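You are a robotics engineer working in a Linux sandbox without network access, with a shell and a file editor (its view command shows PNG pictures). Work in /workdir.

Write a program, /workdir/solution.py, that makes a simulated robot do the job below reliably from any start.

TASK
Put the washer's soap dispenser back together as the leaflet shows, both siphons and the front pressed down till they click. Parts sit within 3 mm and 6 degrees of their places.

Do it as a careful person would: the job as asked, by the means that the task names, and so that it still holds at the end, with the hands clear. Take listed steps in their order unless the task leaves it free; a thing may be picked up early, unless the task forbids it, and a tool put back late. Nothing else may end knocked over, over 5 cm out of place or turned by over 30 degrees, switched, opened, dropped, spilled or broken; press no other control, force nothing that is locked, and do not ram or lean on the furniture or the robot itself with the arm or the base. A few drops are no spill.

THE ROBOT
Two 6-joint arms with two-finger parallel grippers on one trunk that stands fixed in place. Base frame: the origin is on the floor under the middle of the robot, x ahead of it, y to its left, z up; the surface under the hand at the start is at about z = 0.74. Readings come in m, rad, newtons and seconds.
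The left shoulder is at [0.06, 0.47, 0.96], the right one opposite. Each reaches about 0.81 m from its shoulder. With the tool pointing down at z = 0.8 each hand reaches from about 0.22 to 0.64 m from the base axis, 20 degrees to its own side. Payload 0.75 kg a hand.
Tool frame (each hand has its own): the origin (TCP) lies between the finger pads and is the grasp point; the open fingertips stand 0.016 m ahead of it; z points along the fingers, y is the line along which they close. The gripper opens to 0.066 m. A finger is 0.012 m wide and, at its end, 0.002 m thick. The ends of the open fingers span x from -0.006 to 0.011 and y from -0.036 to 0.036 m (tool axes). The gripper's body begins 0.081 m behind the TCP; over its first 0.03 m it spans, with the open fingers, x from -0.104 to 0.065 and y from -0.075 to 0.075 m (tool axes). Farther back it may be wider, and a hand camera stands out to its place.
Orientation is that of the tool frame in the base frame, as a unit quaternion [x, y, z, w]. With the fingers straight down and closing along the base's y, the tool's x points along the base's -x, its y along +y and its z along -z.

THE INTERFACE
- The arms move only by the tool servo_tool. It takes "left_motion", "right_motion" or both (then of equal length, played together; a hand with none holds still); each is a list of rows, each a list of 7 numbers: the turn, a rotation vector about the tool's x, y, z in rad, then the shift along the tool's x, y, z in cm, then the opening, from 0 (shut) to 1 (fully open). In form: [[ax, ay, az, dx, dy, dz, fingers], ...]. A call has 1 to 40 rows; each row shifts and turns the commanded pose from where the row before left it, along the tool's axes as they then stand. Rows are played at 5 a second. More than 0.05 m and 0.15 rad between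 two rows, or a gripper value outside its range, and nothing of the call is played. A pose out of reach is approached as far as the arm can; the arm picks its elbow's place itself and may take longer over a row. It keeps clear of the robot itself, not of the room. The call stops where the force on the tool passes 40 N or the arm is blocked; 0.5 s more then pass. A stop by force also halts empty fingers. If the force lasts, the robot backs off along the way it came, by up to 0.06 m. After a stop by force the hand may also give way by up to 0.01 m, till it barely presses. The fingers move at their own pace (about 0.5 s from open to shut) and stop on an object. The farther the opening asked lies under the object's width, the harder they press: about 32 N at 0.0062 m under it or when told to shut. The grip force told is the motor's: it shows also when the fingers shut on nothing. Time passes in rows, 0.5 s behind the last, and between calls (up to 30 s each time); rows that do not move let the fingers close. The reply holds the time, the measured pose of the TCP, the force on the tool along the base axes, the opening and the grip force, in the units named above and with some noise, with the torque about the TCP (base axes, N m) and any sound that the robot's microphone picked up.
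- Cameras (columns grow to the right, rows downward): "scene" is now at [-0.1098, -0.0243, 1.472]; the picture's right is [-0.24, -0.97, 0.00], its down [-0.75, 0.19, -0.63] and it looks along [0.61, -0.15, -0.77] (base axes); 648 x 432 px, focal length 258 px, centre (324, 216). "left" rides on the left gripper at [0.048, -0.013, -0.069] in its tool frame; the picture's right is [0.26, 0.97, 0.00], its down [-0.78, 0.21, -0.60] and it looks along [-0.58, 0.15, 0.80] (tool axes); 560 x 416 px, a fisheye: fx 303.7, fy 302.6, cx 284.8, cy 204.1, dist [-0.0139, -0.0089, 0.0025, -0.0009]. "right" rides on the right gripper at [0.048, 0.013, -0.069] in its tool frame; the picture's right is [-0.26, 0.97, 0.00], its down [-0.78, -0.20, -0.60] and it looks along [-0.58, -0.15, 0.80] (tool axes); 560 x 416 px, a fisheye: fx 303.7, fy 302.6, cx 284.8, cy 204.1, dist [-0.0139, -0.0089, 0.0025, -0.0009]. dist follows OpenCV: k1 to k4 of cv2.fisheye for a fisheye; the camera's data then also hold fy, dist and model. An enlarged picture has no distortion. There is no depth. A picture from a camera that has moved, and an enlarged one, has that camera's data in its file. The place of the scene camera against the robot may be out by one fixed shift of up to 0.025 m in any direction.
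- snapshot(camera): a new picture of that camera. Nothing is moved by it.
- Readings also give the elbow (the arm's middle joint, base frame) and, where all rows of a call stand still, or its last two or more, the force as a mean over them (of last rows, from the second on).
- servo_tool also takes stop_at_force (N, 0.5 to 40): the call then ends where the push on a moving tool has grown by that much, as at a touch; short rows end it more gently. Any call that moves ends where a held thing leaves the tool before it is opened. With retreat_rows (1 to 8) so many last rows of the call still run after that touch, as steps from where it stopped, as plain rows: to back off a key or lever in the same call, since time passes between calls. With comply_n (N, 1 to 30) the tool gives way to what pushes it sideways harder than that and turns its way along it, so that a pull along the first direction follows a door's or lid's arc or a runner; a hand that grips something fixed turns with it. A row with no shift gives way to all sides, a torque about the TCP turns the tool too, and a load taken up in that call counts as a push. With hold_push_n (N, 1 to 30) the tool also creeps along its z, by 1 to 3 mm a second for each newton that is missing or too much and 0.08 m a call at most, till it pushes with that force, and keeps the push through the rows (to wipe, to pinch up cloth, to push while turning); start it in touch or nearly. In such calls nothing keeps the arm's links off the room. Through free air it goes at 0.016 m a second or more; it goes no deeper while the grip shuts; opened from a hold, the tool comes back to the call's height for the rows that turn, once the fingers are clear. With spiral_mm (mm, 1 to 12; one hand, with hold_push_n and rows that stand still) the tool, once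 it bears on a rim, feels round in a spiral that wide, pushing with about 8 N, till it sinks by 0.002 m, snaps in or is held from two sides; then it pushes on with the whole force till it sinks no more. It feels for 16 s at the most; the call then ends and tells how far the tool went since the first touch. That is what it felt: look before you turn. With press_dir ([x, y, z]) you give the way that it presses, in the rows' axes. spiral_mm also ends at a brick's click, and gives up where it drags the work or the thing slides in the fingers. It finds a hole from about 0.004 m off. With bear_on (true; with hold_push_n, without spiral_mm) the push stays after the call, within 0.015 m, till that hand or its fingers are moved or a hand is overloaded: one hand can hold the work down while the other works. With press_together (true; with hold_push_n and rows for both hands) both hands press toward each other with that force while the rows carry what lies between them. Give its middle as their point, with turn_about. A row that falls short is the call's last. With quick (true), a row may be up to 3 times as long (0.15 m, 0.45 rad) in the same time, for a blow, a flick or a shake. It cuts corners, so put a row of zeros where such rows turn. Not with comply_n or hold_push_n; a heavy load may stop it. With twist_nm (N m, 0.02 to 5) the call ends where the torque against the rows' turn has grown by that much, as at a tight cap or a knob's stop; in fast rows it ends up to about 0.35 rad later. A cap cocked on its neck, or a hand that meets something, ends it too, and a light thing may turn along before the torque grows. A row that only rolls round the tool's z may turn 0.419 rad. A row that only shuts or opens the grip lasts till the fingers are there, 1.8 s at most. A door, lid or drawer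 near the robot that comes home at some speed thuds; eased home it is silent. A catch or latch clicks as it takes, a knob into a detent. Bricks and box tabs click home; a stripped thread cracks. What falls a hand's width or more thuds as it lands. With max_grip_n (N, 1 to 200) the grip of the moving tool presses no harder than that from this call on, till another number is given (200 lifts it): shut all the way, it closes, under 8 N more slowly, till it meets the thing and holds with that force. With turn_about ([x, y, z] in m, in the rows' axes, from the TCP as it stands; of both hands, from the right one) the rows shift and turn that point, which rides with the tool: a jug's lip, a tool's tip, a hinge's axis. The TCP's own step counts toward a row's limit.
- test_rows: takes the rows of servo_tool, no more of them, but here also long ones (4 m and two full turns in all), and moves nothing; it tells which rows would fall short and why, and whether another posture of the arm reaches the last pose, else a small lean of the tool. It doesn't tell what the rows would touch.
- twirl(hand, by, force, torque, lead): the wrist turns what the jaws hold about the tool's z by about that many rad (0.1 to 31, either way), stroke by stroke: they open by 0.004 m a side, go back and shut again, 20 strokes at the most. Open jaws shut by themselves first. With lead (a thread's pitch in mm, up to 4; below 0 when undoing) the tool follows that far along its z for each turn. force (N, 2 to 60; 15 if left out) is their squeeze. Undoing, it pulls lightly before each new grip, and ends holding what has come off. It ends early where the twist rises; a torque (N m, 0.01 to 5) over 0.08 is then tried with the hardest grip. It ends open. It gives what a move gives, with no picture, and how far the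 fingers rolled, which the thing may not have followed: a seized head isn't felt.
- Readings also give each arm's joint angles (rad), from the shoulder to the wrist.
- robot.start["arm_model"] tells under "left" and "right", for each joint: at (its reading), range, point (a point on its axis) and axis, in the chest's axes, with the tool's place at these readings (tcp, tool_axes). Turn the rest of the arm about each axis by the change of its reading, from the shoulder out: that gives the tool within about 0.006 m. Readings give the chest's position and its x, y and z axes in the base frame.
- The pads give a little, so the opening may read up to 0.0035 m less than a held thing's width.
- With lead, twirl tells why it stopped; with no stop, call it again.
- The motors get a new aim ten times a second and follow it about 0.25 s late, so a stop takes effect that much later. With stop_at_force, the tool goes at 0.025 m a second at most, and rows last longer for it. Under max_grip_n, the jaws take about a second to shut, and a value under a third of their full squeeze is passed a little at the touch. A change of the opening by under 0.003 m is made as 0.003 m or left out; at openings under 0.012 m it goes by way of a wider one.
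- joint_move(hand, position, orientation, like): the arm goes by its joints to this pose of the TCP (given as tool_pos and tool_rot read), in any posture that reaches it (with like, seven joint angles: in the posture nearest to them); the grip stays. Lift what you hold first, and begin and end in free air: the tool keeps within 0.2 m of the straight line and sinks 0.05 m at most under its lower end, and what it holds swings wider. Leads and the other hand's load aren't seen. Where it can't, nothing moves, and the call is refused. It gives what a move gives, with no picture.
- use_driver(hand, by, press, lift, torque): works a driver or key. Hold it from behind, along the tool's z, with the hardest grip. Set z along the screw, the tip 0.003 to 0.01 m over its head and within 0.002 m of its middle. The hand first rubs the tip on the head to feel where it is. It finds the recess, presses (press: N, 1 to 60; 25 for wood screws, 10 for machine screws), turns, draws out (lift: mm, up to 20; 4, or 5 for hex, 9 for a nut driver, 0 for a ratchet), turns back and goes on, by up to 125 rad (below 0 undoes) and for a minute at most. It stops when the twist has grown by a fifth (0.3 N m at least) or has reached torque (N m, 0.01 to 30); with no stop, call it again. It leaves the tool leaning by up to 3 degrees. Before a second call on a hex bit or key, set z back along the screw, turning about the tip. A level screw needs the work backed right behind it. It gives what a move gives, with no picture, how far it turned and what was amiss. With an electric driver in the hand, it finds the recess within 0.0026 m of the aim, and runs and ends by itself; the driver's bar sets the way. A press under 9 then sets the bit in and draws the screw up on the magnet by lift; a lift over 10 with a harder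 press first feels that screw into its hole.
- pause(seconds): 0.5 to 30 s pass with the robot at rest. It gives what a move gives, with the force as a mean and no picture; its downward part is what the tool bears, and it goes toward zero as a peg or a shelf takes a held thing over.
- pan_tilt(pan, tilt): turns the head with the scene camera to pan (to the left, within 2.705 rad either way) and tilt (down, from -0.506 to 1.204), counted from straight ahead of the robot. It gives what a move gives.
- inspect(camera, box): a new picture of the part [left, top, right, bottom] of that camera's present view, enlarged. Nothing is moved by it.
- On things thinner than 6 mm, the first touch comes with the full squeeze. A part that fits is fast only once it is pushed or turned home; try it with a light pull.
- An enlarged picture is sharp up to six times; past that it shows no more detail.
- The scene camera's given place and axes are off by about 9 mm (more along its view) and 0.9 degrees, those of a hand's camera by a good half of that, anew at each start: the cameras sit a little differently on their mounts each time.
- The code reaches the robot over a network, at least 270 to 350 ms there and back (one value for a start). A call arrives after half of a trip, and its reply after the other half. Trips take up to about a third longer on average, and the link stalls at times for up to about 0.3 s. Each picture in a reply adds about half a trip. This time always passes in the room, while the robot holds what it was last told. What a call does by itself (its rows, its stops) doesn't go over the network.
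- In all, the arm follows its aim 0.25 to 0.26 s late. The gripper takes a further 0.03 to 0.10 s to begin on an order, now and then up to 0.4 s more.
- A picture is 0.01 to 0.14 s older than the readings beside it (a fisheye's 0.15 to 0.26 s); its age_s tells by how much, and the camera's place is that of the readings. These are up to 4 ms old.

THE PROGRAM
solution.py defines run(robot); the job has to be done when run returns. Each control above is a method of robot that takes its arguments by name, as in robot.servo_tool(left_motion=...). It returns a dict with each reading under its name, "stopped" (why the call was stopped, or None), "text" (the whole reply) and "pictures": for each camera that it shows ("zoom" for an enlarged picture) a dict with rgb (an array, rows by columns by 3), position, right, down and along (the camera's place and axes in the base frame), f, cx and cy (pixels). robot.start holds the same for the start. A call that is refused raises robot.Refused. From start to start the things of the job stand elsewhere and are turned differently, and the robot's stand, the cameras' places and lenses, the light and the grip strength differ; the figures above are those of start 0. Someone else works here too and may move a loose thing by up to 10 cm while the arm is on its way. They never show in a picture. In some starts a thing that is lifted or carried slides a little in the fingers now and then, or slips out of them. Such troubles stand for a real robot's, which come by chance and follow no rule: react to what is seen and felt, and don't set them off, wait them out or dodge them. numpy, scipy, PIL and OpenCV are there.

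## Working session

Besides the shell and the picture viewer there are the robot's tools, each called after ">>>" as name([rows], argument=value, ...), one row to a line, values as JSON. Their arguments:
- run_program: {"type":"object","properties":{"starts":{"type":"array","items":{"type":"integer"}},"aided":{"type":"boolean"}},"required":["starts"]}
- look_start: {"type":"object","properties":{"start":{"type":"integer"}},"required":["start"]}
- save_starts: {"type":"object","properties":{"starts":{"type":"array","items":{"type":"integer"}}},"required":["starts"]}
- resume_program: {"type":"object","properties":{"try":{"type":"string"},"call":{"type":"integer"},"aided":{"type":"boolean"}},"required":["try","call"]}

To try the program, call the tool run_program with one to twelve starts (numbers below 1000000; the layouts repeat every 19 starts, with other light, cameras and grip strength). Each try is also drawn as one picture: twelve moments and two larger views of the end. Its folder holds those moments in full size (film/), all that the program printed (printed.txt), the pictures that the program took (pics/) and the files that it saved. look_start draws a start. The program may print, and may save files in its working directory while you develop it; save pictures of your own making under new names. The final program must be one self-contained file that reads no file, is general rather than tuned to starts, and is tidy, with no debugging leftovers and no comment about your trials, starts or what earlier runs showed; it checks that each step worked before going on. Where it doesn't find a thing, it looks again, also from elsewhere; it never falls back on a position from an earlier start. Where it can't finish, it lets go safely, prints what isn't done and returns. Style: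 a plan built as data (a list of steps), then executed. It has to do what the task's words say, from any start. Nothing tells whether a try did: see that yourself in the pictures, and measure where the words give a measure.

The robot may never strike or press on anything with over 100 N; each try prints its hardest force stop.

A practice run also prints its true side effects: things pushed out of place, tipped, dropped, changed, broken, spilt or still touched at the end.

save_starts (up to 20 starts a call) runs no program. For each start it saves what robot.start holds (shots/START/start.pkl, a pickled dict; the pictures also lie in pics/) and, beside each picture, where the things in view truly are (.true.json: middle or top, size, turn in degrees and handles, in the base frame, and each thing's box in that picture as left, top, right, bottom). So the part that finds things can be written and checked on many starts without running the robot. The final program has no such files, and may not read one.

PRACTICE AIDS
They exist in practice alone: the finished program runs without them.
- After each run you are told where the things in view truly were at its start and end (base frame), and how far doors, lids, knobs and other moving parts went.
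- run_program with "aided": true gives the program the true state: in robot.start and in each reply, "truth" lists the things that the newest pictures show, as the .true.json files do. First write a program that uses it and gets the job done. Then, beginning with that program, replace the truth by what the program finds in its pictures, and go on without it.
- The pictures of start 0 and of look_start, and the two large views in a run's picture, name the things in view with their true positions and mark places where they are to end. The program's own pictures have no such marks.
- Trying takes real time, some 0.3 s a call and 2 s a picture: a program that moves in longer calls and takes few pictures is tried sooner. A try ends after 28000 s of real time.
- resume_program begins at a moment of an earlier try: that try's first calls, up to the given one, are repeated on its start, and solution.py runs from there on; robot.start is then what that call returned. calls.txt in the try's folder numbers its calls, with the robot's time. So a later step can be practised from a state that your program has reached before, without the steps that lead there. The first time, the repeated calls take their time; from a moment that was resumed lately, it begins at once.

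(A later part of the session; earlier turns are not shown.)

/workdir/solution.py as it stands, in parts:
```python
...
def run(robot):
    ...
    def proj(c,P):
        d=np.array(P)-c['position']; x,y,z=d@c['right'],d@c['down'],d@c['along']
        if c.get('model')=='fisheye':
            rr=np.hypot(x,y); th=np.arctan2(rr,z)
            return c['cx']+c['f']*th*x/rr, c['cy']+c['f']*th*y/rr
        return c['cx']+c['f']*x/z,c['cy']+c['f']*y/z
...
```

View /tmp/a.png

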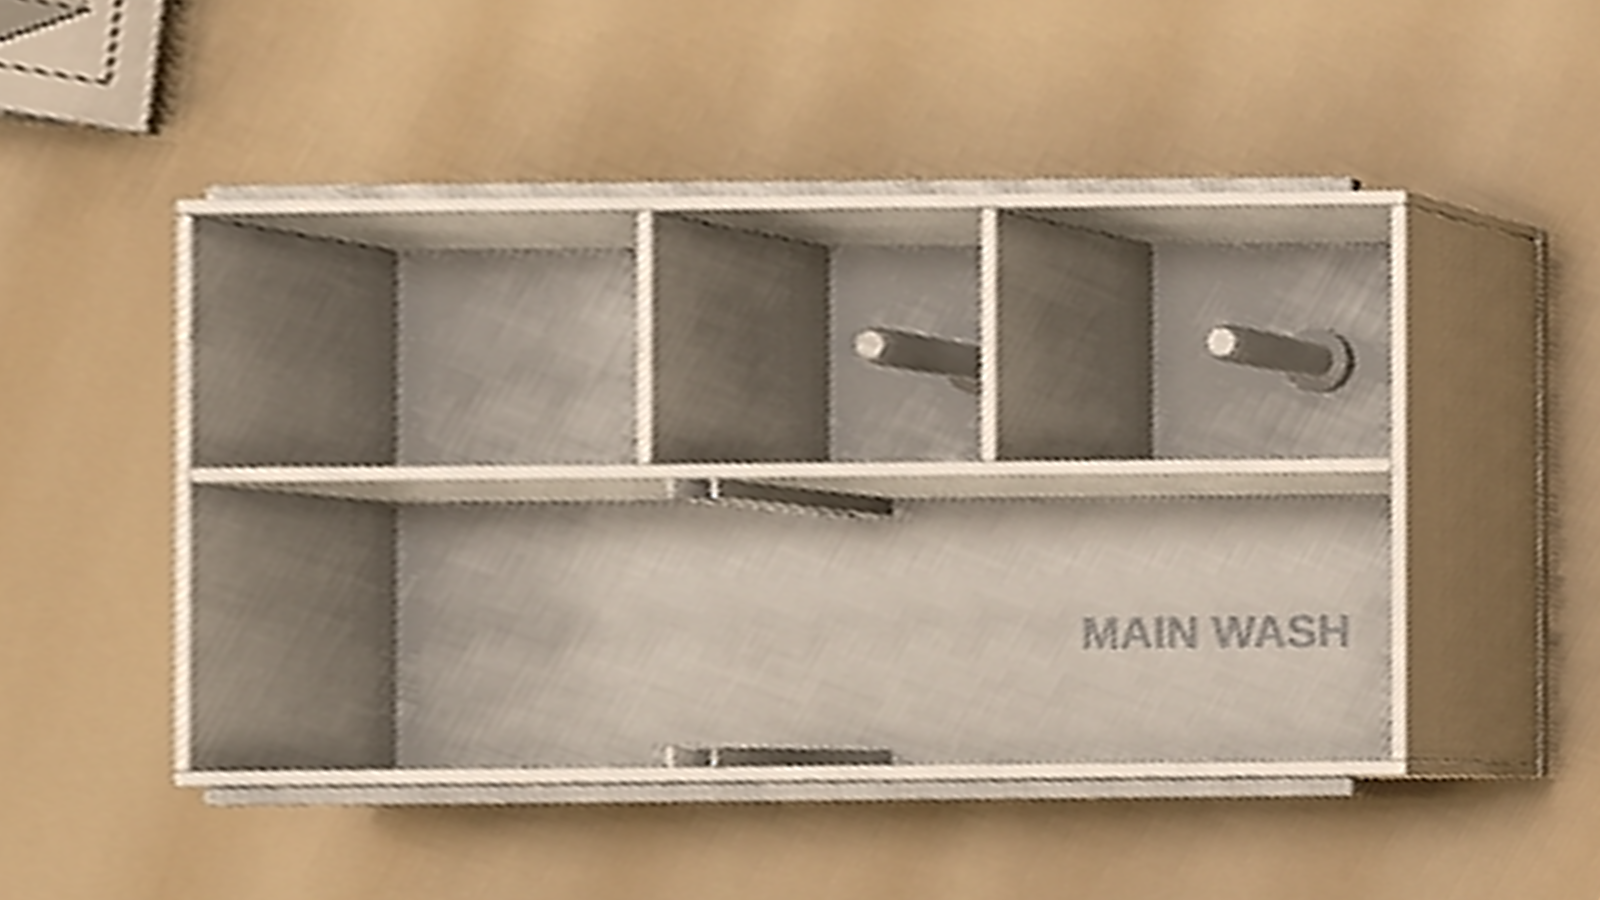

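View /tmp/b.png

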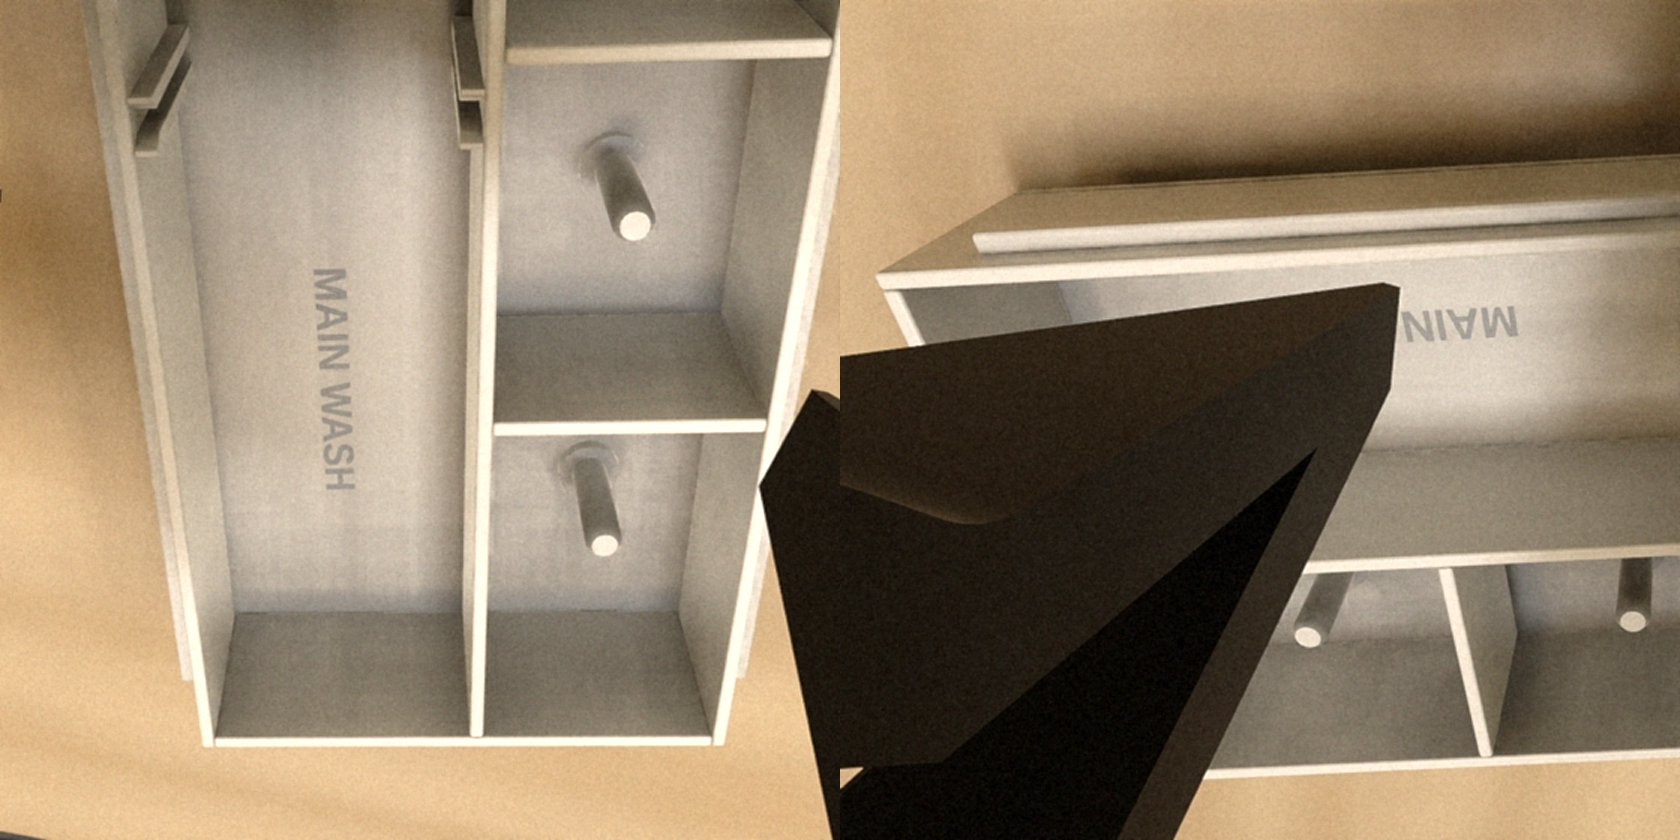

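```bash
mkdir -p /workdir/dev; cd /workdir/dev; cat > p1_geom.py <<'E'
import itertools

import cv2
import numpy as np
from scipy.spatial.transform import Rotation

MM = 1e-3
DEG = np.pi / 180


# ---------------------------------------------------------------- poses (4 x 4)

def pose(xyz=(0, 0, 0), turn=(0, 0, 0)):
    out = np.eye(4)
    out[:3, :3] = Rotation.from_rotvec(turn).as_matrix()
    out[:3, 3] = xyz
    return out


def flat(x, y, z, yaw):
    return pose((x, y, z), (0, 0, yaw))


def inv(T):
    out = np.eye(4)
    out[:3, :3] = T[:3, :3].T
    out[:3, 3] = -T[:3, :3].T @ T[:3, 3]
    return out


def apply(T, points):
    return np.asarray(points, float) @ T[:3, :3].T + T[:3, 3]


def rotvec(R):
    return Rotation.from_matrix(R[:3, :3]).as_rotvec()


def gap(A, B):
    """Shift and turn that take pose A to pose B, along the axes they are given in."""
    return np.r_[B[:3, 3] - A[:3, 3], rotvec(B[:3, :3] @ A[:3, :3].T)]


def nudge(T, d):
    """Pose T shifted by d[:3] and turned about its own origin by d[3:]."""
    out = pose(T[:3, 3] + d[:3], d[3:] if len(d) > 3 else (0, 0, 0))
    out[:3, :3] = out[:3, :3] @ T[:3, :3]
    return out


def lifted(T, dz):
    return nudge(T, np.array([0, 0, dz]))


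def yaw_of(T):
    return np.arctan2(T[1, 0] - T[0, 1], T[0, 0] + T[1, 1])


def tilt_of(T):
    return np.arccos(np.clip(T[2, 2], -1, 1))


def wrap(angle):
    return (angle + np.pi) % (2 * np.pi) - np.pi


def unit(v):
    return v / (np.linalg.norm(v, axis=-1, keepdims=True) + 1e-12)
E
cat > p2_shape.py <<'E'


# ---------------------------------------------------------------- shapes

class Shape:
    """A rigid thing made of boxes and upright rods (mm), with points along its edges.

    A box is (x0, x1, y0, y1, z0, z1, edge radius), a rod (x, y, radius, z0, z1).
    """

    def __init__(self, colour, boxes, rods=(), step=2.0, corner=0.0):
        self.colour = colour
        boxes = np.array(boxes, float) * MM
        self.rods = np.array(rods, float).reshape(-1, 5) * MM
        cores = [(x - .7 * r, x + .7 * r, y - .7 * r, y + .7 * r, z0, z1) for x, y, r, z0, z1 in self.rods]
        solids = np.vstack([boxes[:, :6], np.reshape(cores, (-1, 6))])
        self.low, self.high = solids[:, 0::2], solids[:, 1::2]
        self.bounds = np.array([self.low.min(0), self.high.max(0)])
        self.middle = self.bounds.mean(0)
        self.corners = np.array([c for box in zip(self.low, self.high) for c in itertools.product(*zip(*box))])
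        rows = []
        for box in boxes:
            rows += self._box_edges(box, step * MM, corner * MM)
        for x, y, r, z0, z1 in self.rods:
            for z in np.arange(z0 + 3 * MM, z1 - 3 * MM, step * MM):
                for side in (1, -1):
                    rows.append([x, y, z, 0, 0, 1, side, 0, 0, 0, 0, 0, r, 2])
        rows = np.array(rows)
        self.point, self.tangent, self.face_a, self.face_b = (rows[:, i:i + 3] for i in (0, 3, 6, 9))
        self.radius, self.kind = rows[:, 12], rows[:, 13]

    def _box_edges(self, box, step, corner):
        """Rows of point, tangent, two face normals, radius and kind (0 ridge, 1 groove)."""
        low, high, radius, eye, rows = box[0:6:2], box[1:6:2], box[6], np.eye(3), []
        for k, sa, sb in itertools.product(range(3), (-1, 1), (-1, 1)):
            i, j = (k + 1) % 3, (k + 2) % 3
            span = high[k] - low[k] - 2 * radius
            if span < 4 * MM:
                continue
            count = max(2, int(span / step))
            points = np.tile(np.where(sa * eye[i] + sb * eye[j] > 0, high, low), (count, 1))
            points[:, k] = low[k] + radius + span * (np.arange(count) + .5) / count
            a, b = sa * eye[i], sb * eye[j]
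            both, only_a, only_b = (self.holds(points + 0.2 * MM * d) for d in (a + b, a - b, b - a))
            in_corner = (np.abs(points[:, :2] - self.middle[:2]) > self.bounds[1, :2] - self.middle[:2] - corner).all(1)
            for p, ab, oa, ob in zip(*(v[~in_corner] for v in (points, both, only_a, only_b))):
                if not (ab or oa or ob):
                    rows.append([*(p - radius * (a + b)), *eye[k], *a, *b, radius, 0])
                elif ab and oa != ob:
                    rows.append([*p, *eye[k], *(-a if oa else a), *(b if oa else -b), 0, 1])
        return rows

    def holds(self, points, margin=0.0):
        p = points[:, None]
        return ((p > self.low - margin) & (p < self.high + margin)).all(2).any(1)

    def blocks(self, points, eye, margin=0.0):
        """Whether the thing lies between each point and the eye."""
        ray = (eye - points)[:, None]
        ray = np.where(np.abs(ray) < 1e-9, 1e-9, ray)
        t0, t1 = (self.low - margin - points[:, None]) / ray, (self.high + margin - points[:, None]) / ray
        enter, leave = np.minimum(t0, t1).max(2), np.maximum(t0, t1).min(2)
        return ((enter < leave) & (leave > 0) & (enter < 1)).any(1)

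    def edges(self, eye, every=1):
        """Edge points seen from the eye: place, tangent, a direction to one side, and which side is the thing's."""
        p, t, a, b, r, kind = (v[::every] for v in (self.point, self.tangent, self.face_a, self.face_b, self.radius, self.kind))
        sight = eye - p
        sight = unit(sight - t * (sight * t).sum(1, keepdims=True))
        across = np.cross(t, sight)
        facing_a, facing_b = (sight * a).sum(1), (sight * b).sum(1)
        outline = (kind == 2) | (kind == 0) & ((facing_a > 0) != (facing_b > 0))
        crease = (kind < 2) & (facing_a > .08) & (facing_b > .08)
        side = np.where(kind == 2, a[:, 0], np.sign((across * (a + b)).sum(1)))
        out = np.where(outline[:, None], across * side[:, None], unit(a + b))
        place = p + r[:, None] * out
        probe = np.where((kind == 0)[:, None], p + (r[:, None] + .1 * MM) * (a + b), place + .2 * MM * out)
        keep = np.flatnonzero(outline | crease)
        keep = keep[~self.blocks(probe[keep], eye)]
        inward = np.where(outline[:, None], -out, np.where((a[:, 2] > b[:, 2])[:, None], -b, -a))
        if self.colour == "white":
            top = np.maximum(a[:, 2] * (facing_a > .1), b[:, 2] * (facing_b > .1)) > .5
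            signed = (top & (kind == 0))[keep]
        else:
            behind = probe[keep] + 3 * (probe[keep] - eye)
            signed = outline[keep] & ~self.blocks(behind, probe[keep] + .3 * MM * out[keep])
        return place[keep], t[keep], inward[keep], signed
E
cat > p3_view.py <<'E'


# ---------------------------------------------------------------- pictures

def tint(rgb, colour):
    """How strongly each pixel has the colour, on a scale on which a clear edge is a step of about 0.3."""
    r, g, b = np.moveaxis(np.log(rgb + 12), -1, 0)
    if colour == "white":
        return 1.5 * b
    if colour == "yellow":
        return .5 * (r + g) - b
    if colour == "green":
        return g - .7 * r - .3 * b
    return .7 * (b - r)


class View:
    """An enlarged (undistorted) picture, with the camera's pose as it was read."""

    def __init__(self, picture):
        self.rgb = np.asarray(picture["rgb"], np.float32)
        self.f, self.centre = picture["f"], np.array([picture["cx"], picture["cy"]]) - .5
        self.size = np.array(self.rgb.shape[1::-1])
        self.camera = camera_pose(picture)
        self.hidden = (self.rgb.max(2) == 0).astype(np.uint8)
        self._layers = {}

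    def project(self, points):
        return self.f * points[..., :2] / np.maximum(points[..., 2:], 1e-3) + self.centre

    def ray(self, pixel):
        return np.append((np.asarray(pixel) - self.centre) / self.f, 1)

    def layers(self, colour, blur):
        """Tint and brightness, smoothed."""
        if (colour, blur) not in self._layers:
            rgb = cv2.GaussianBlur(self.rgb, (0, 0), blur)
            self._layers[colour, blur] = np.dstack([tint(rgb, colour), np.log(rgb.mean(2) + 12)])
        return self._layers[colour, blur]

    def free(self, pixels, margin):
        """Whether each pixel is in the picture and not behind the fingers."""
        if "room" not in self._layers:
            room = np.pad(1 - self.hidden[1:-1, 1:-1], 1)
            self._layers["room"] = cv2.distanceTransform(room, cv2.DIST_L2, 3)
        u, v = np.clip(np.rint(pixels), 0, self.size - 1).astype(int).T
        return self._layers["room"][v, u] > margin

    def edges(self, shape, T, others=(), every=1, margin=3):
        """The shape's edge points in view at pose T (camera frame): place, pixel, normal and whether it has a sign."""
        place, tangent, inward, signed = shape.edges(inv(T)[:3, 3], every)
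        place, tangent, inward = apply(T, place), tangent @ T[:3, :3].T, inward @ T[:3, :3].T
        pixel = self.project(place)
        along = self.project(place + MM * tangent) - pixel
        normal = unit(along) @ [[0, 1], [-1, 0]]
        normal *= np.where(((self.project(place + MM * inward) - pixel) * normal).sum(1) < 0, -1, 1)[:, None]
        keep = (place[:, 2] > .02) & (np.linalg.norm(along, axis=1) * place[:, 2] > .25 * MM * self.f)
        if margin is not None:
            keep &= self.free(pixel, margin)
        for other, at in others:
            back = inv(at)
            keep[keep] = ~other.blocks(apply(back, place[keep]), back[:3, 3], .5 * MM)
        return place[keep], pixel[keep], normal[keep], signed[keep]

    def profiles(self, colour, pixel, normal, signed, blur, reach):
        """Edge strength (0 to 1) and its peaks' offsets, along each normal."""
        offsets = np.arange(-reach - 2, reach + 3) * blur * .8
        tangent = normal @ [[0, -1], [1, 0]]
        total = 0
        for slide in (-2.5 * blur, 0, 2.5 * blur):
            at = (pixel + slide * tangent)[:, None] + offsets[:, None] * normal[:, None]
            total = total + cv2.remap(self.layers(colour, blur), at.astype(np.float32), None, cv2.INTER_LINEAR,
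                                      borderMode=cv2.BORDER_REPLICATE) / 3
        slope = total[:, 2:] - total[:, :-2]
        rise = np.where(signed[:, None], slope[..., 0], np.abs(slope[..., 1]))
        left, mid, right = rise[:, :-2], rise[:, 1:-1], rise[:, 2:]
        peak = (mid > left) & (mid >= right) & (mid > 0)
        where = offsets[2:-2] + .4 * blur * np.where(peak, (left - right) / np.minimum(left - 2 * mid + right, -1e-9), 0)
        return peak * mid ** 2 / (mid ** 2 + np.where(signed, .08, .05)[:, None] ** 2), where

    def jacobian(self, place, normal, origin):
        """How far each edge point moves along its normal, for a shift and a turn about the origin."""
        slope = np.c_[normal, -(normal * place[:, :2]).sum(1) / place[:, 2]] * self.f / place[:, 2:]
        return np.c_[slope, np.cross(place - origin, slope)]

    def fit(self, shape, start, belief=None, others=(), blurs=(3, 2, 1.2, 1.2)):
        """Move the shape from its start pose onto the picture's edges. Belief is an information matrix about the start."""
        belief = spread(20 * MM, 8 * DEG) if belief is None else belief
        T = start
        for blur in blurs:
            place, pixel, normal, signed = self.edges(shape, T, others, margin=2 * blur + 1)
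            if len(place) < 12:
                return Fit(start, 0.0, 0, belief * 0)
            strength, where = self.profiles(shape.colour, pixel, normal, signed, blur, 7)
            J, so_far, d = self.jacobian(place, normal, T[:3, 3]), gap(start, T), np.zeros(6)
            for width in blur * np.array([2.5, 2, 1.5, 1.1, .8, .6, .6]):
                w = strength * np.exp(-.5 * ((where - (J @ d)[:, None]) / width) ** 2)
                w *= np.where(signed, 1, .5)[:, None] / (w.sum(1, keepdims=True) + .25) / (3 * width) ** 2
                known = J.T @ (J * w.sum(1)[:, None])
                d = np.linalg.solve(known + belief, J.T @ (w * where).sum(1) - belief @ so_far)
            T = nudge(T, d)
        hit = (strength * np.exp(-.5 * ((where - (J @ d)[:, None]) / blur) ** 2)).max(1)
        return Fit(T, np.average(hit, weights=np.where(signed, 1, .3)), len(hit), known)

    def search(self, shape, guesses, reach, others=(), keep=3, cell=4):
        """The best few of the guessed poses, each slid across the picture by up to reach (m)."""
        maps, pad = self._edge_maps(shape.colour, cell)
        found = []
        for T in guesses:
            place, pixel, normal, signed = self.edges(shape, T, others, every=3, margin=None)
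            middle = apply(T, shape.middle)
            n = int(min(pad // 2, reach * self.f / middle[2] / cell + 1))
            spot = np.rint((pixel + .5) / cell - .5).astype(int) + pad
            inside = ((spot >= n) & (spot < np.array(maps.shape[:0:-1]) - n)).all(1)
            if inside.sum() < 8:
                continue
            turn = np.rint(np.arctan2(normal[:, 1], normal[:, 0]) / (np.pi / 8)).astype(int)
            score = np.zeros((2 * n + 1, 2 * n + 1), np.float32)
            for (u, v), layer in zip(spot[inside], np.where(signed, turn % 16, 16 + turn % 8)[inside]):
                score += maps[layer, v - n:v + n + 1, u - n:u + n + 1]
            score /= np.sqrt(inside.sum())
            for _ in range(2):
                v, u = np.unravel_index(score.argmax(), score.shape)
                shift = np.array([u - n, v - n, 0]) * cell * middle[2] / self.f
                found.append((score[v, u], nudge(T, shift)))
                score[max(v - 2, 0):v + 3, max(u - 2, 0):u + 3] = -np.inf
        found.sort(key=lambda item: -item[0])
        return [T for _, T in found[:keep]]

    def _edge_maps(self, colour, cell):
        """Coarse maps of edge strength: 16 signed directions of the tint, 8 unsigned ones of the brightness."""
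        if (colour, "maps", cell) not in self._layers:
            layers = self.layers(colour, .5 * cell)
            dx, dy = (cv2.Sobel(layers, cv2.CV_32F, *order)[::2, ::2] * cell / 10 for order in ((1, 0), (0, 1)))
            size, angle = np.hypot(dx, dy), np.arctan2(dy, dx)
            hidden = cv2.dilate(self.hidden, np.ones((2 * cell + 1,) * 2, np.uint8))[::2, ::2] > 0
            maps, pad = [], 240 // cell * 2
            for k in range(24):
                layer, period, scale, weight = (0, 1, .08, 1) if k < 16 else (1, 2, .05, .3)
                aligned = np.exp(-(wrap(period * (angle[..., layer] - k % 16 * np.pi / 8)) / period / .4) ** 2)
                strength = aligned * size[..., layer] ** 2 / (size[..., layer] ** 2 + scale ** 2)
                strength = weight * np.where(hidden, 0, strength - .15).astype(np.float32)
                maps.append(np.pad(cv2.resize(strength, tuple(self.size // cell), interpolation=cv2.INTER_AREA), pad))
            self._layers[colour, "maps", cell] = np.array(maps), pad
        return self._layers[colour, "maps", cell]


class Fit:
    """A fitted pose, the share of its edge points that lie on edges, their number, and the information matrix."""

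    def __init__(self, T, quality, count, known):
        self.T, self.quality, self.count, self.known = T, quality, count, known

    @property
    def merit(self):
        return (self.quality - .2) * np.sqrt(self.count)


def spread(shift, turn):
    """The information matrix of a pose known to about that shift and turn."""
    return np.diag(np.r_[np.ones(3) / shift, np.ones(3) / turn] ** 2)


def camera_pose(picture):
    T = np.eye(4)
    T[:3, :3] = Rotation.from_matrix(np.column_stack([picture[k] for k in ("right", "down", "along")])).as_matrix()
    T[:3, 3] = picture["position"]
    return T
E
cat > lib.py <<'E'
import os,pickle
D=os.path.dirname(os.path.abspath(__file__))
for _f in ('p1_geom','p2_shape','p3_view'): exec(compile(open(f'{D}/{_f}.py').read(),_f,'exec'))
def draw(v,items,s=1.0,gain=None,txt=''):
    im=v.rgb[:,:,::-1]; im=np.clip(im*(gain or 235/np.percentile(im,99)),0,255).astype('u1')
    im=cv2.resize(im,None,fx=s,fy=s,interpolation=cv2.INTER_CUBIC)
    for it in items:
        pl,px,n,sg=v.edges(it[0],it[1],it[2] if len(it)>2 else ())
        for p,g in zip(px,sg): cv2.circle(im,tuple(np.rint(((p+.5)*s-.5)*16).astype(int)),int(16*.9),(0,0,255) if g else (255,0,255),-1,cv2.LINE_AA,4)
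    cv2.putText(im,txt,(5,16),0,.5,(0,0,0),3);cv2.putText(im,txt,(5,16),0,.5,(255,255,255),1)
    return im
def sheet(ims,out,cols=4):
    h=max(i.shape[0] for i in ims);w=max(i.shape[1] for i in ims)
    ims=[np.pad(i,((0,h-i.shape[0]),(0,w-i.shape[1]),(0,0))) for i in ims]
    while len(ims)%cols: ims.append(ims[0]*0)
    cv2.imwrite(out,np.vstack([np.hstack(ims[i:i+cols]) for i in range(0,len(ims),cols)]))
np.set_printoptions(precision=2,suppress=True,linewidth=170)
def fmt(d): return f'{d[:3]*1e3} mm {d[3:]/DEG} deg'
E
cat > t1.py <<'E'
from lib import *
import time
L=pickle.load(open('../runs/004_start0/log.pkl','rb'))
def tray(W=60,w=2.5,c1=-30,c2=40,m=4,fl=2.5,rz=44,rt=4,rx0=-125,rx1=110,s0=-22,sg=7,st=1.5,sh=46,sd=4,p1=5,p2=82,py=31.4,pr=4,ph=38,r=.4,H=50):
    B=[(-125,125,-W,W,0,fl,r),(-125,125,W-w,W,fl,H,r),(-125,125,-W,-W+w,fl,H,r),(-125,-125+w,-W+w,W-w,fl,H,r),(125-w,125,-W+w,W-w,fl,H,r),
       (-125+w,125-w,m-w/2,m+w/2,fl,H,r),(c1-w/2,c1+w/2,m+w/2,W-w,fl,H,r),(c2-w/2,c2+w/2,m+w/2,W-w,fl,H,r),
       (rx0,rx1,W,64,rz-rt,rz,r),(rx0,rx1,-64,-W,rz-rt,rz,r)]
    for x in (s0-sg/2-st,s0+sg/2):
        B+=[(x,x+st,-W+w,-W+w+sd,fl,sh,.2),(x,x+st,m-w/2-sd,m-w/2,fl,sh,.2)]
    return Shape('white',B,[(p1,py,pr,fl,ph),(p2,py,pr,fl,ph)],step=3)
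def mk(l):
    v=View(l['pic'])
    if l['cam']!='scene':
        dark=(cv2.GaussianBlur(v.rgb.max(2),(0,0),1.5)<52).astype('u1'); dark=cv2.morphologyEx(dark,cv2.MORPH_OPEN,np.ones((9,9),'u1'))
        v.hidden|=cv2.dilate(dark,np.ones((5,5),'u1'))
    return v
if __name__=='__main__':
    S=tray(); print(len(S.point))
    T0=flat(.447,.073,.74,-164*DEG); ims=[];res={}
    for i,l in enumerate(L):
        if l['tag']!='tray': continue
        t=time.time(); v=mk(l)
        if i%3==0 or i==52:
            G=[inv(v.camera)@nudge(T0,np.array([0,0,dz,0,0,a*DEG])) for a in range(-6,7,2) for dz in(-.008,0,.008)]
            C=v.search(S,G,.03,keep=4)
        else: C=[prev]
        F=max((v.fit(S,c,blurs=(4,3,2,1.2,1.2)) for c in C),key=lambda f:f.merit); prev=F.T;res[i]=F.T
        cam=T0@inv(F.T)
        tool=pose(l['read']['left_tool_pos'],Rotation.from_quat(l['read']['left_tool_rot']).as_rotvec())
        print(i,'%.2f'%F.quality,F.count,fmt(gap(tool,cam@inv(v.camera)@tool)),'%.2fs'%(time.time()-t))
        if i%3==0 or i in(13,52,1,22): ims.append(draw(v,[(S,F.T)],.85,txt=str(i)))
    sheet(ims,'/tmp/a.png'); pickle.dump(res,open('/tmp/trayfits.pkl','wb'))
E
python3 t1.py
```

```text
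2594
0 0.68 1278 [-1.85 -4.23  6.48] mm [ 2.05 -0.69 -1.7 ] deg 0.39s
1 0.64 778 [-2.2  -4.83  6.42] mm [ 2.28 -0.85 -1.7 ] deg 0.10s
2 0.63 814 [-2.78 -4.85  6.6 ] mm [ 2.22 -0.92 -1.55] deg 0.10s
3 0.65 1094 [-4.23  0.26  6.27] mm [ 1.95 -0.68 -2.06] deg 0.30s
4 0.53 513 [-4.51  2.24  5.22] mm [ 0.91 -0.9  -2.08] deg 0.09s
5 0.57 576 [-3.73  0.83  8.46] mm [ 2.15 -0.25 -2.32] deg 0.09s
6 0.72 1052 [-3.91  4.13  6.7 ] mm [ 2.33 -0.66 -1.86] deg 0.29s
7 0.64 465 [-4.65  4.74  7.12] mm [ 2.18 -0.99 -1.72] deg 0.09s
8 0.58 542 [-3.11  4.87  7.79] mm [ 2.19 -0.16 -1.94] deg 0.09s
9 0.69 1299 [0.64 5.57 6.67] mm [ 2.63 -0.62 -1.69] deg 0.31s
10 0.59 681 [-0.28  6.66  7.88] mm [ 2.44 -1.08 -1.53] deg 0.09s
11 0.53 589 [0.53 6.08 7.6 ] mm [ 2.54 -0.55 -1.59] deg 0.09s
12 0.64 1236 [3.94 4.88 6.45] mm [ 2.35 -1.11 -1.28] deg 0.28s
13 0.62 822 [4.05 3.9  7.05] mm [ 2.64 -1.13 -1.3 ] deg 0.09s
14 0.60 645 [5.28 3.46 6.48] mm [ 2.74 -0.57 -1.35] deg 0.09s
15 0.73 848 [-4.76  1.93  9.33] mm [ 2.56 -0.6  -0.57] deg 0.27s
16 0.61 402 [-5.27  3.14  9.25] mm [ 2.16 -0.88 -0.39] deg 0.09s
17 0.64 443 [-4.3   3.91 10.13] mm [ 1.82 -0.34 -0.68] deg 0.09s
18 0.63 916 [-4.23  0.82  6.96] mm [ 2.12 -0.68 -2.42] deg 0.28s
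19 0.47 485 [-3.59  1.05  7.94] mm [ 2.25 -0.2  -2.57] deg 0.09s
20 0.62 511 [-4.93  1.69  9.15] mm [ 2.33 -0.34 -2.67] deg 0.09s
21 0.61 874 [ 0.54 -4.35  5.85] mm [ 2.   -0.66 -2.09] deg 0.25s
22 0.58 465 [-0.17 -4.4   5.89] mm [ 2.03 -1.11 -1.96] deg 0.09s
23 0.71 498 [ 3.11 -2.62 11.97] mm [ 1.24  0.38 -2.1 ] deg 0.09s
52 0.76 1203 [-9.2  -6.68 14.3 ] mm [-0.82  0.52 -0.53] deg 0.23s
```

View /tmp/a.png

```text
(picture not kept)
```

```bash
cd /workdir/dev; cat > bundle.py <<'E'
from lib import *
def bundle(make,P,free,views,Ts,iters=6,blurs=(3,2,2,1.5,1.2,1.2,1.2,1.2)):
    """views: list of (View, others)"""
    P=dict(P)
    for it in range(iters):
        S=make(**P); Sp=[make(**{**P,k:P[k]+1e-4}) for k in free]
        H=np.eye(len(free))/1.5**2; g=np.zeros(len(free)); blur=blurs[it]; qs=[]
        for i,v in enumerate(views):
            F=v.fit(S,Ts[i],blurs=(blur,1.2)); T=Ts[i]=F.T; qs.append(F.quality)
            pl,px,n,sg=v.edges(S,T,margin=2*blur+1)
            from scipy.spatial import cKDTree
            B=[]
            for S2 in Sp:
                pl2,px2,_,_=v.edges(S2,T,margin=2*blur+1)
                dd,j=cKDTree(pl2).query(pl)
                B.append(np.where(dd<1e-6,((px2[j]-px)*n).sum(1)/1e-4,0))
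            B=np.array(B).T
            st,wh=v.profiles(S.colour,px,n,sg,blur,7)
            w=st*np.exp(-.5*(wh/(blur*1.6))**2); w*=np.where(sg,1,.5)[:,None]/(w.sum(1,keepdims=True)+.25)/4
            W=w.sum(1); r=(w*wh).sum(1)
            J=v.jacobian(pl,n,T[:3,3]); A=np.linalg.inv(J.T@(J*W[:,None])+spread(.02,.1)); C=B.T@(J*W[:,None])
            H+=B.T@(B*W[:,None])-C@A@C.T; g+=B.T@r-C@A@(J.T@r)
        d=np.linalg.solve(H,g)
        for k,x in zip(free,d): P[k]+=x*(1.4 if it<iters-2 else 1)
    sd=np.sqrt(np.diag(np.linalg.inv(H)))
    print('q %.3f'%np.mean(qs),' '.join(f'{k}={P[k]:.2f}({s:.2f})' for k,s in zip(free,sd)))
    return P
E
cat > t2.py <<'E'
from bundle import *
from t1 import tray,mk,L
import inspect
P={k:v.default for k,v in inspect.signature(tray).parameters.items()}
P.update(p2=80.5,s0=-20.5,rz=42,rx0=-125,rx1=111,py=31.4)
res=pickle.load(open('/tmp/trayfits.pkl','rb'))
idx=[i for i in res if i not in(21,)]
V=[mk(L[i]) for i in idx]; Ts=[res[i] for i in idx]
P=bundle(tray,P,'W w c1 c2 m fl rz rt s0 sg st sd p1 p2 py pr'.split(),V,Ts,8)
S=tray(**P)
sheet([draw(V[idx.index(i)],[(S,Ts[idx.index(i)])],1.4,txt=str(i)) for i in (13,8)],'/tmp/a.png',2)
pickle.dump(dict(zip(idx,Ts)),open('/tmp/trayfits2.pkl','wb'))
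E
time python3 t2.py
```

```text
q 0.746 W=59.92(0.02) w=3.04(0.02) c1=-30.11(0.07) c2=39.77(0.07) m=3.55(0.02) fl=4.28(0.09) rz=43.43(0.10) rt=-0.06(0.27) s0=-20.15(0.09) sg=5.76(0.18) st=1.17(0.12) sd=3.30(0.04) p1=4.90(0.11) p2=77.92(0.13) py=30.91(0.08) pr=3.62(0.05)
real	0m22.053s
user	0m21.291s
sys	0m0.787s
```

View /tmp/a.png

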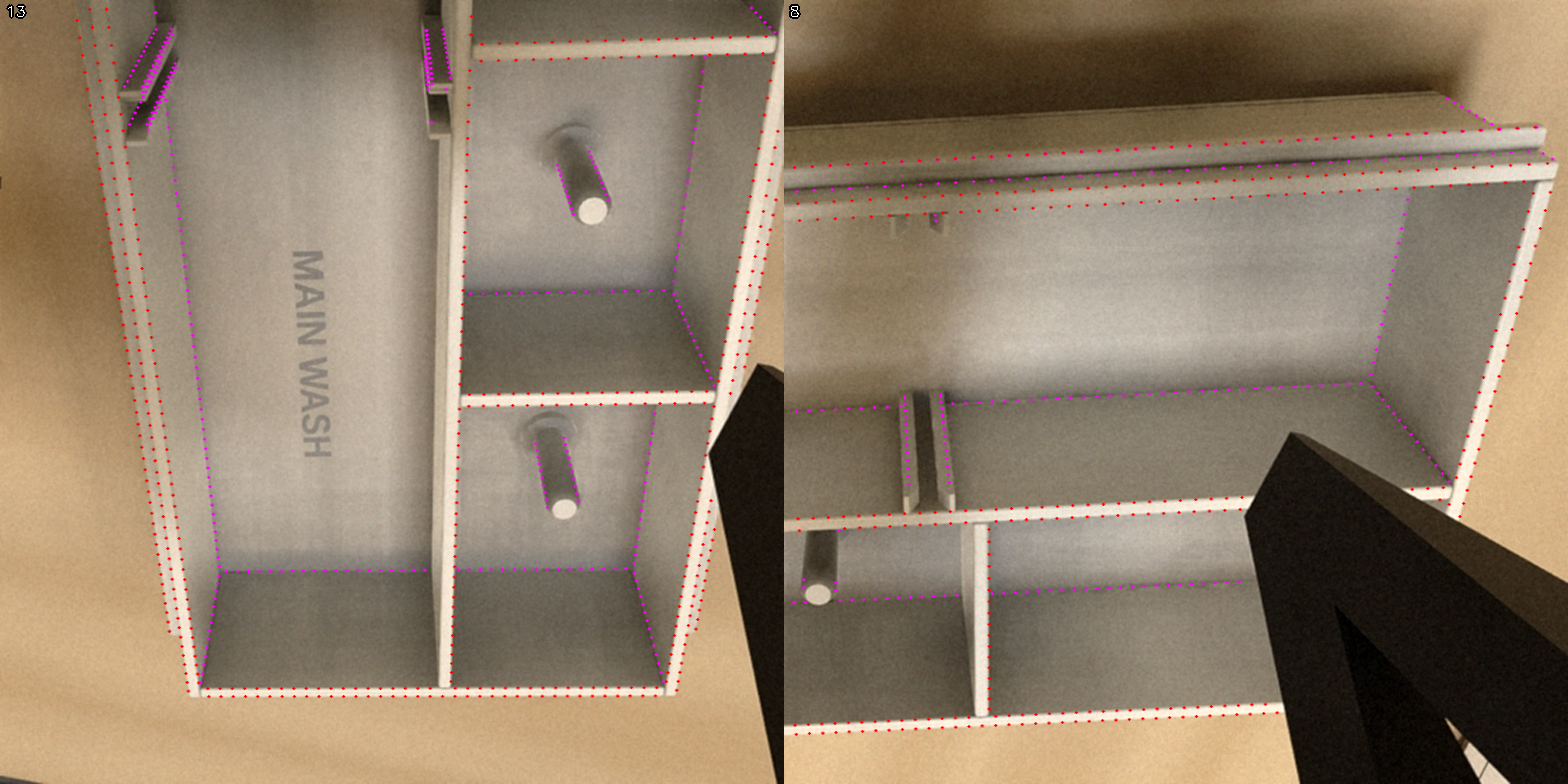

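```bash
cd /workdir/dev; cat > t3.py <<'E'
from bundle import *
from t1 import tray,mk,L
import inspect
def defaults(f): return {k:v.default for k,v in inspect.signature(f).parameters.items()}
P=defaults(tray)
P.update(w=3,m=3.5,fl=4,p2=78,s0=-20,rz=43,rt=3,rx0=-125,rx1=111,py=31,sg=5,st=2,sd=3.5,pr=3.75)
res=pickle.load(open('/tmp/trayfits2.pkl','rb'))
idx=list(res)
V=[mk(L[i]) for i in idx]; Ts=[res[i] for i in idx]
P=bundle(tray,P,'W w c1 c2 m fl rz s0 sg st sd p1 p2 py pr'.split(),V,Ts,5,blurs=[1.5,1.2,1.2,1.2,1.2])
# post tops by triangulation
for x in (5,78):
    A=np.zeros((3,3));b=np.zeros(3);rad=[]
    for v,T in zip(V,Ts):
        if v.f<600 : continue
        p=v.project(apply(T,[x*MM,.031,.038]))
        if not(v.free(p[None],25)[0]): continue
        u0,v0=p.astype(int)-22; c=v.rgb[v0:v0+45,u0:u0+45,2]; c=cv2.GaussianBlur(c,(0,0),1)
        m=(c>c.max()*.87).astype('u1'); n,lab,st,ce=cv2.connectedComponentsWithStats(m)
        k=1+st[1:,4].argmax(); dist=apply(T,[x*MM,.031,.038])[2]; r=np.sqrt(st[k,4]/np.pi)*dist/v.f
        if not .002<r<.004 or st[k,2]>2*st[k,3] or st[k,3]>2*st[k,2]: continue
        d=unit(T[:3,:3].T@v.ray(ce[k]+[u0,v0])); o=inv(T)[:3,3]; M=np.eye(3)-np.outer(d,d); A+=M;b+=M@o;rad.append(r*1e3)
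    print(np.linalg.solve(A,b)*1e3,np.array(rad))
def siphon(col,a=24,b=24,pz=40,pt=2.5,tl=14,tt=3,H=56,tr=8,r=.4,r2=.9):
    return Shape(col,[(-a,a,-b,b,pz-pt,pz,r),(-tl,tl,-tt,tt,pz,H,r2)],[(0,0,tr,0,pz-pt)],step=1.5)
def green(a=24,b=24,pz=40,pt=2.5,tl=14,tt=3,H=56,tr=8,r=.4,r2=.9): return siphon('green',a,b,pz,pt,tl,tt,H,tr,r,r2)
def blue(a=31,b=24,pz=40,pt=2.5,tl=14,tt=3,H=56,tr=8,r=.4,r2=.9): return siphon('blue',a,b,pz,pt,tl,tt,H,tr,r,r2)
def insert(a=43.5,b=24.5,h=44,w=2.5,bt=3,bz=40,bh=44,tl=14,tt=3,H=64,r=.8,r2=.9,fl=3):
    return Shape('yellow',[(-a,a,-b,b,0,fl,2),(-a,a,b-w,b,fl,h,r),(-a,a,-b,-b+w,fl,h,r),(-a,-a+w,-b+w,b-w,fl,h,r),(a-w,a,-b+w,b-w,fl,h,r),
      (-bt,bt,-b+w,b-w,bz,bh,r),(-tt,tt,-tl,tl,bh,H,r2)],step=2,corner=6)
def divider(t=2,b=29,h=44,tl=14,tt=3,H=64,r=.5,r2=.9):
    return Shape('blue',[(-t,t,-b,b,0,h,r),(-tt,tt,-tl,tl,h,H,r2)],step=1.5)
def front(x0=-5,x1=13,b=80,H=79.5,r=3,hy=40,hw=12,hz0=32,hz1=54,ht=4,hx=-13,lt=3):
    B=[(x0,x1,-b,b,0,H,r)]
    for s in(-1,1): B+=[(hx,x0,s*hy-hw,s*hy+hw,hz1-ht,hz1,.5),(hx,hx+lt,s*hy-hw,s*hy+hw,hz0,hz1-ht,.5)]
    return Shape('white',B,step=2.5)
truth=dict(insert=(0.448,-0.154,-97),green=(0.364,-0.247,76),blue=(0.442,-0.257,-172),divider=(0.429,-0.348,-82),front=(0.439,-0.422,-82))
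if __name__=='__main__':
  out={};ims=[]
  for n,f in dict(insert=insert,green=green,blue=blue,divider=divider,front=front).items():
    S=f(); x,y,a=truth[n]; T0=flat(x,y,.746,a*DEG)
    for i,l in enumerate(L):
        if l['tag']!=n or i in(27,29,28,41): continue
        v=View(l['pic'])
        if l['cam']!='scene':
            g=cv2.GaussianBlur(v.rgb,(0,0),1.5); dark=((g.max(2)<52)&(g[...,2]<g[...,0]+1)&(g[...,1]<g[...,0]+3)&(g[...,0]<g[...,2]*3+8)).astype('u1'); dark=cv2.morphologyEx(dark,cv2.MORPH_OPEN,np.ones((25,25),'u1'))
            v.hidden|=cv2.dilate(dark,np.ones((9,9),'u1'))
        G=[inv(v.camera)@nudge(T0,np.array([0,0,dz,0,0,a*DEG])) for a in range(-6,7,3) for dz in(-.008,0,.008)]
        F=max((v.fit(S,c,blurs=(4,3,2,1.2,1.2)) for c in v.search(S,G,.03,keep=4)),key=lambda f:f.merit)
        print(n,i,'%.2f'%F.quality,F.count,fmt(gap(T0,v.camera@F.T)))
        out[i]=(n,v,F.T); ims.append(draw(v,[(S,F.T)],280/v.size[0],txt=str(i)))
  sheet(ims,'/tmp/a.png',7); pickle.dump({i:(n,v.hidden,T) for i,(n,v,T) in out.items()},open('/tmp/partfits.pkl','wb'))
E
time python3 t3.py
```

```text
q 0.748 W=59.98(0.02) w=3.04(0.02) c1=-30.09(0.07) c2=39.88(0.07) m=3.51(0.02) fl=4.29(0.09) rz=43.68(0.09) s0=-19.93(0.08) sg=3.55(0.18) st=3.08(0.12) sd=3.60(0.04) p1=4.98(0.11) p2=78.00(0.13) py=31.00(0.08) pr=3.64(0.05)
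[ 4.96 31.07 36.28] [2.58 2.66 2.57 2.55 2.08 2.05]
[77.96 30.98 36.44] [2.88 2.18 2.35 2.55 2.26 2.7  2.15]
insert 24 0.59 324 [  6.19  -6.38 -10.26] mm [-5.99 -2.78  1.54] deg
insert 35 0.67 333 [ 2.97 -5.69  0.19] mm [-0.55  1.84  3.03] deg
insert 39 0.44 300 [ 12.19 -11.01   2.54] mm [-4.16 -1.58  1.03] deg
insert 46 0.77 284 [ -9.6  -10.53  -7.58] mm [-2.57  0.31  3.07] deg
insert 53 0.52 368 [ 21.56   7.53 -34.71] mm [-0.06  1.01 -0.17] deg
green 25 0.74 252 [  2.7  -10.82   2.64] mm [-2.75  0.96  3.21] deg
green 36 0.75 218 [  8.7  -12.56   5.12] mm [-3.11  0.29  3.03] deg
green 40 0.75 197 [12.31 -7.43 11.59] mm [-3.27  0.03  1.95] deg
green 42 0.63 230 [-3.52 -5.28 -6.47] mm [-2.48 -1.14  3.44] deg
green 47 0.80 160 [ -5.89 -15.6   -2.13] mm [-2.55  1.29  3.84] deg
green 54 0.71 272 [ 13.33  11.32 -20.75] mm [ 1.88 -1.82  0.72] deg
blue 26 0.76 182 [ 5.62 -7.94  2.44] mm [-3.38 -0.44  3.32] deg
blue 32 0.86 220 [-2.78 -5.78 -1.29] mm [-2.53  1.8   3.56] deg
blue 37 0.81 215 [ 9.85 -8.86  5.57] mm [-3.01  0.07  3.34] deg
blue 43 0.76 243 [-3.69 -2.23 -4.49] mm [-2.89 -0.45  3.69] deg
blue 48 0.73 242 [ -3.68 -12.61  -1.72] mm [-3.54 -0.3   3.08] deg
blue 55 0.80 297 [ 17.03   8.47 -26.88] mm [ 0.25 -0.87  0.1 ] deg
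divider 30 0.76 104 [ 4.7  -2.74 -8.7 ] mm [-2.72 -2.04  3.27] deg
divider 33 0.72 161 [ 3.75 -8.19  4.15] mm [-3.62  0.54  3.71] deg
divider 38 0.81 198 [ 14.62 -11.56  12.44] mm [-3.1   0.26  2.57] deg
divider 44 0.61 55 [11.86 -4.74  6.18] mm [-2.75  3.97  1.69] deg
divider 49 0.54 206 [-15.44  -0.94  -0.69] mm [3.46 1.05 1.8 ] deg
divider 56 0.59 249 [ 22.78   5.47 -21.22] mm [-3.52 -7.47 -1.96] deg
front 31 0.42 366 [-8.96 -2.26 11.8 ] mm [-4.59  0.11  3.37] deg
front 34 0.54 327 [ 7.37 -5.88  9.98] mm [-3.31  1.09  2.45] deg
front 45 0.55 216 [-0.45  6.73 17.94] mm [-8.4  -4.57  7.59] deg
front 50 0.89 174 [-16.97 -10.08   9.18] mm [1.11 1.52 2.63] deg
front 57 0.65 382 [-18.59  30.35  12.9 ] mm [-1.02  2.52 -1.92] deg
real	0m18.411s
user	0m17.333s
sys	0m1.214s
```

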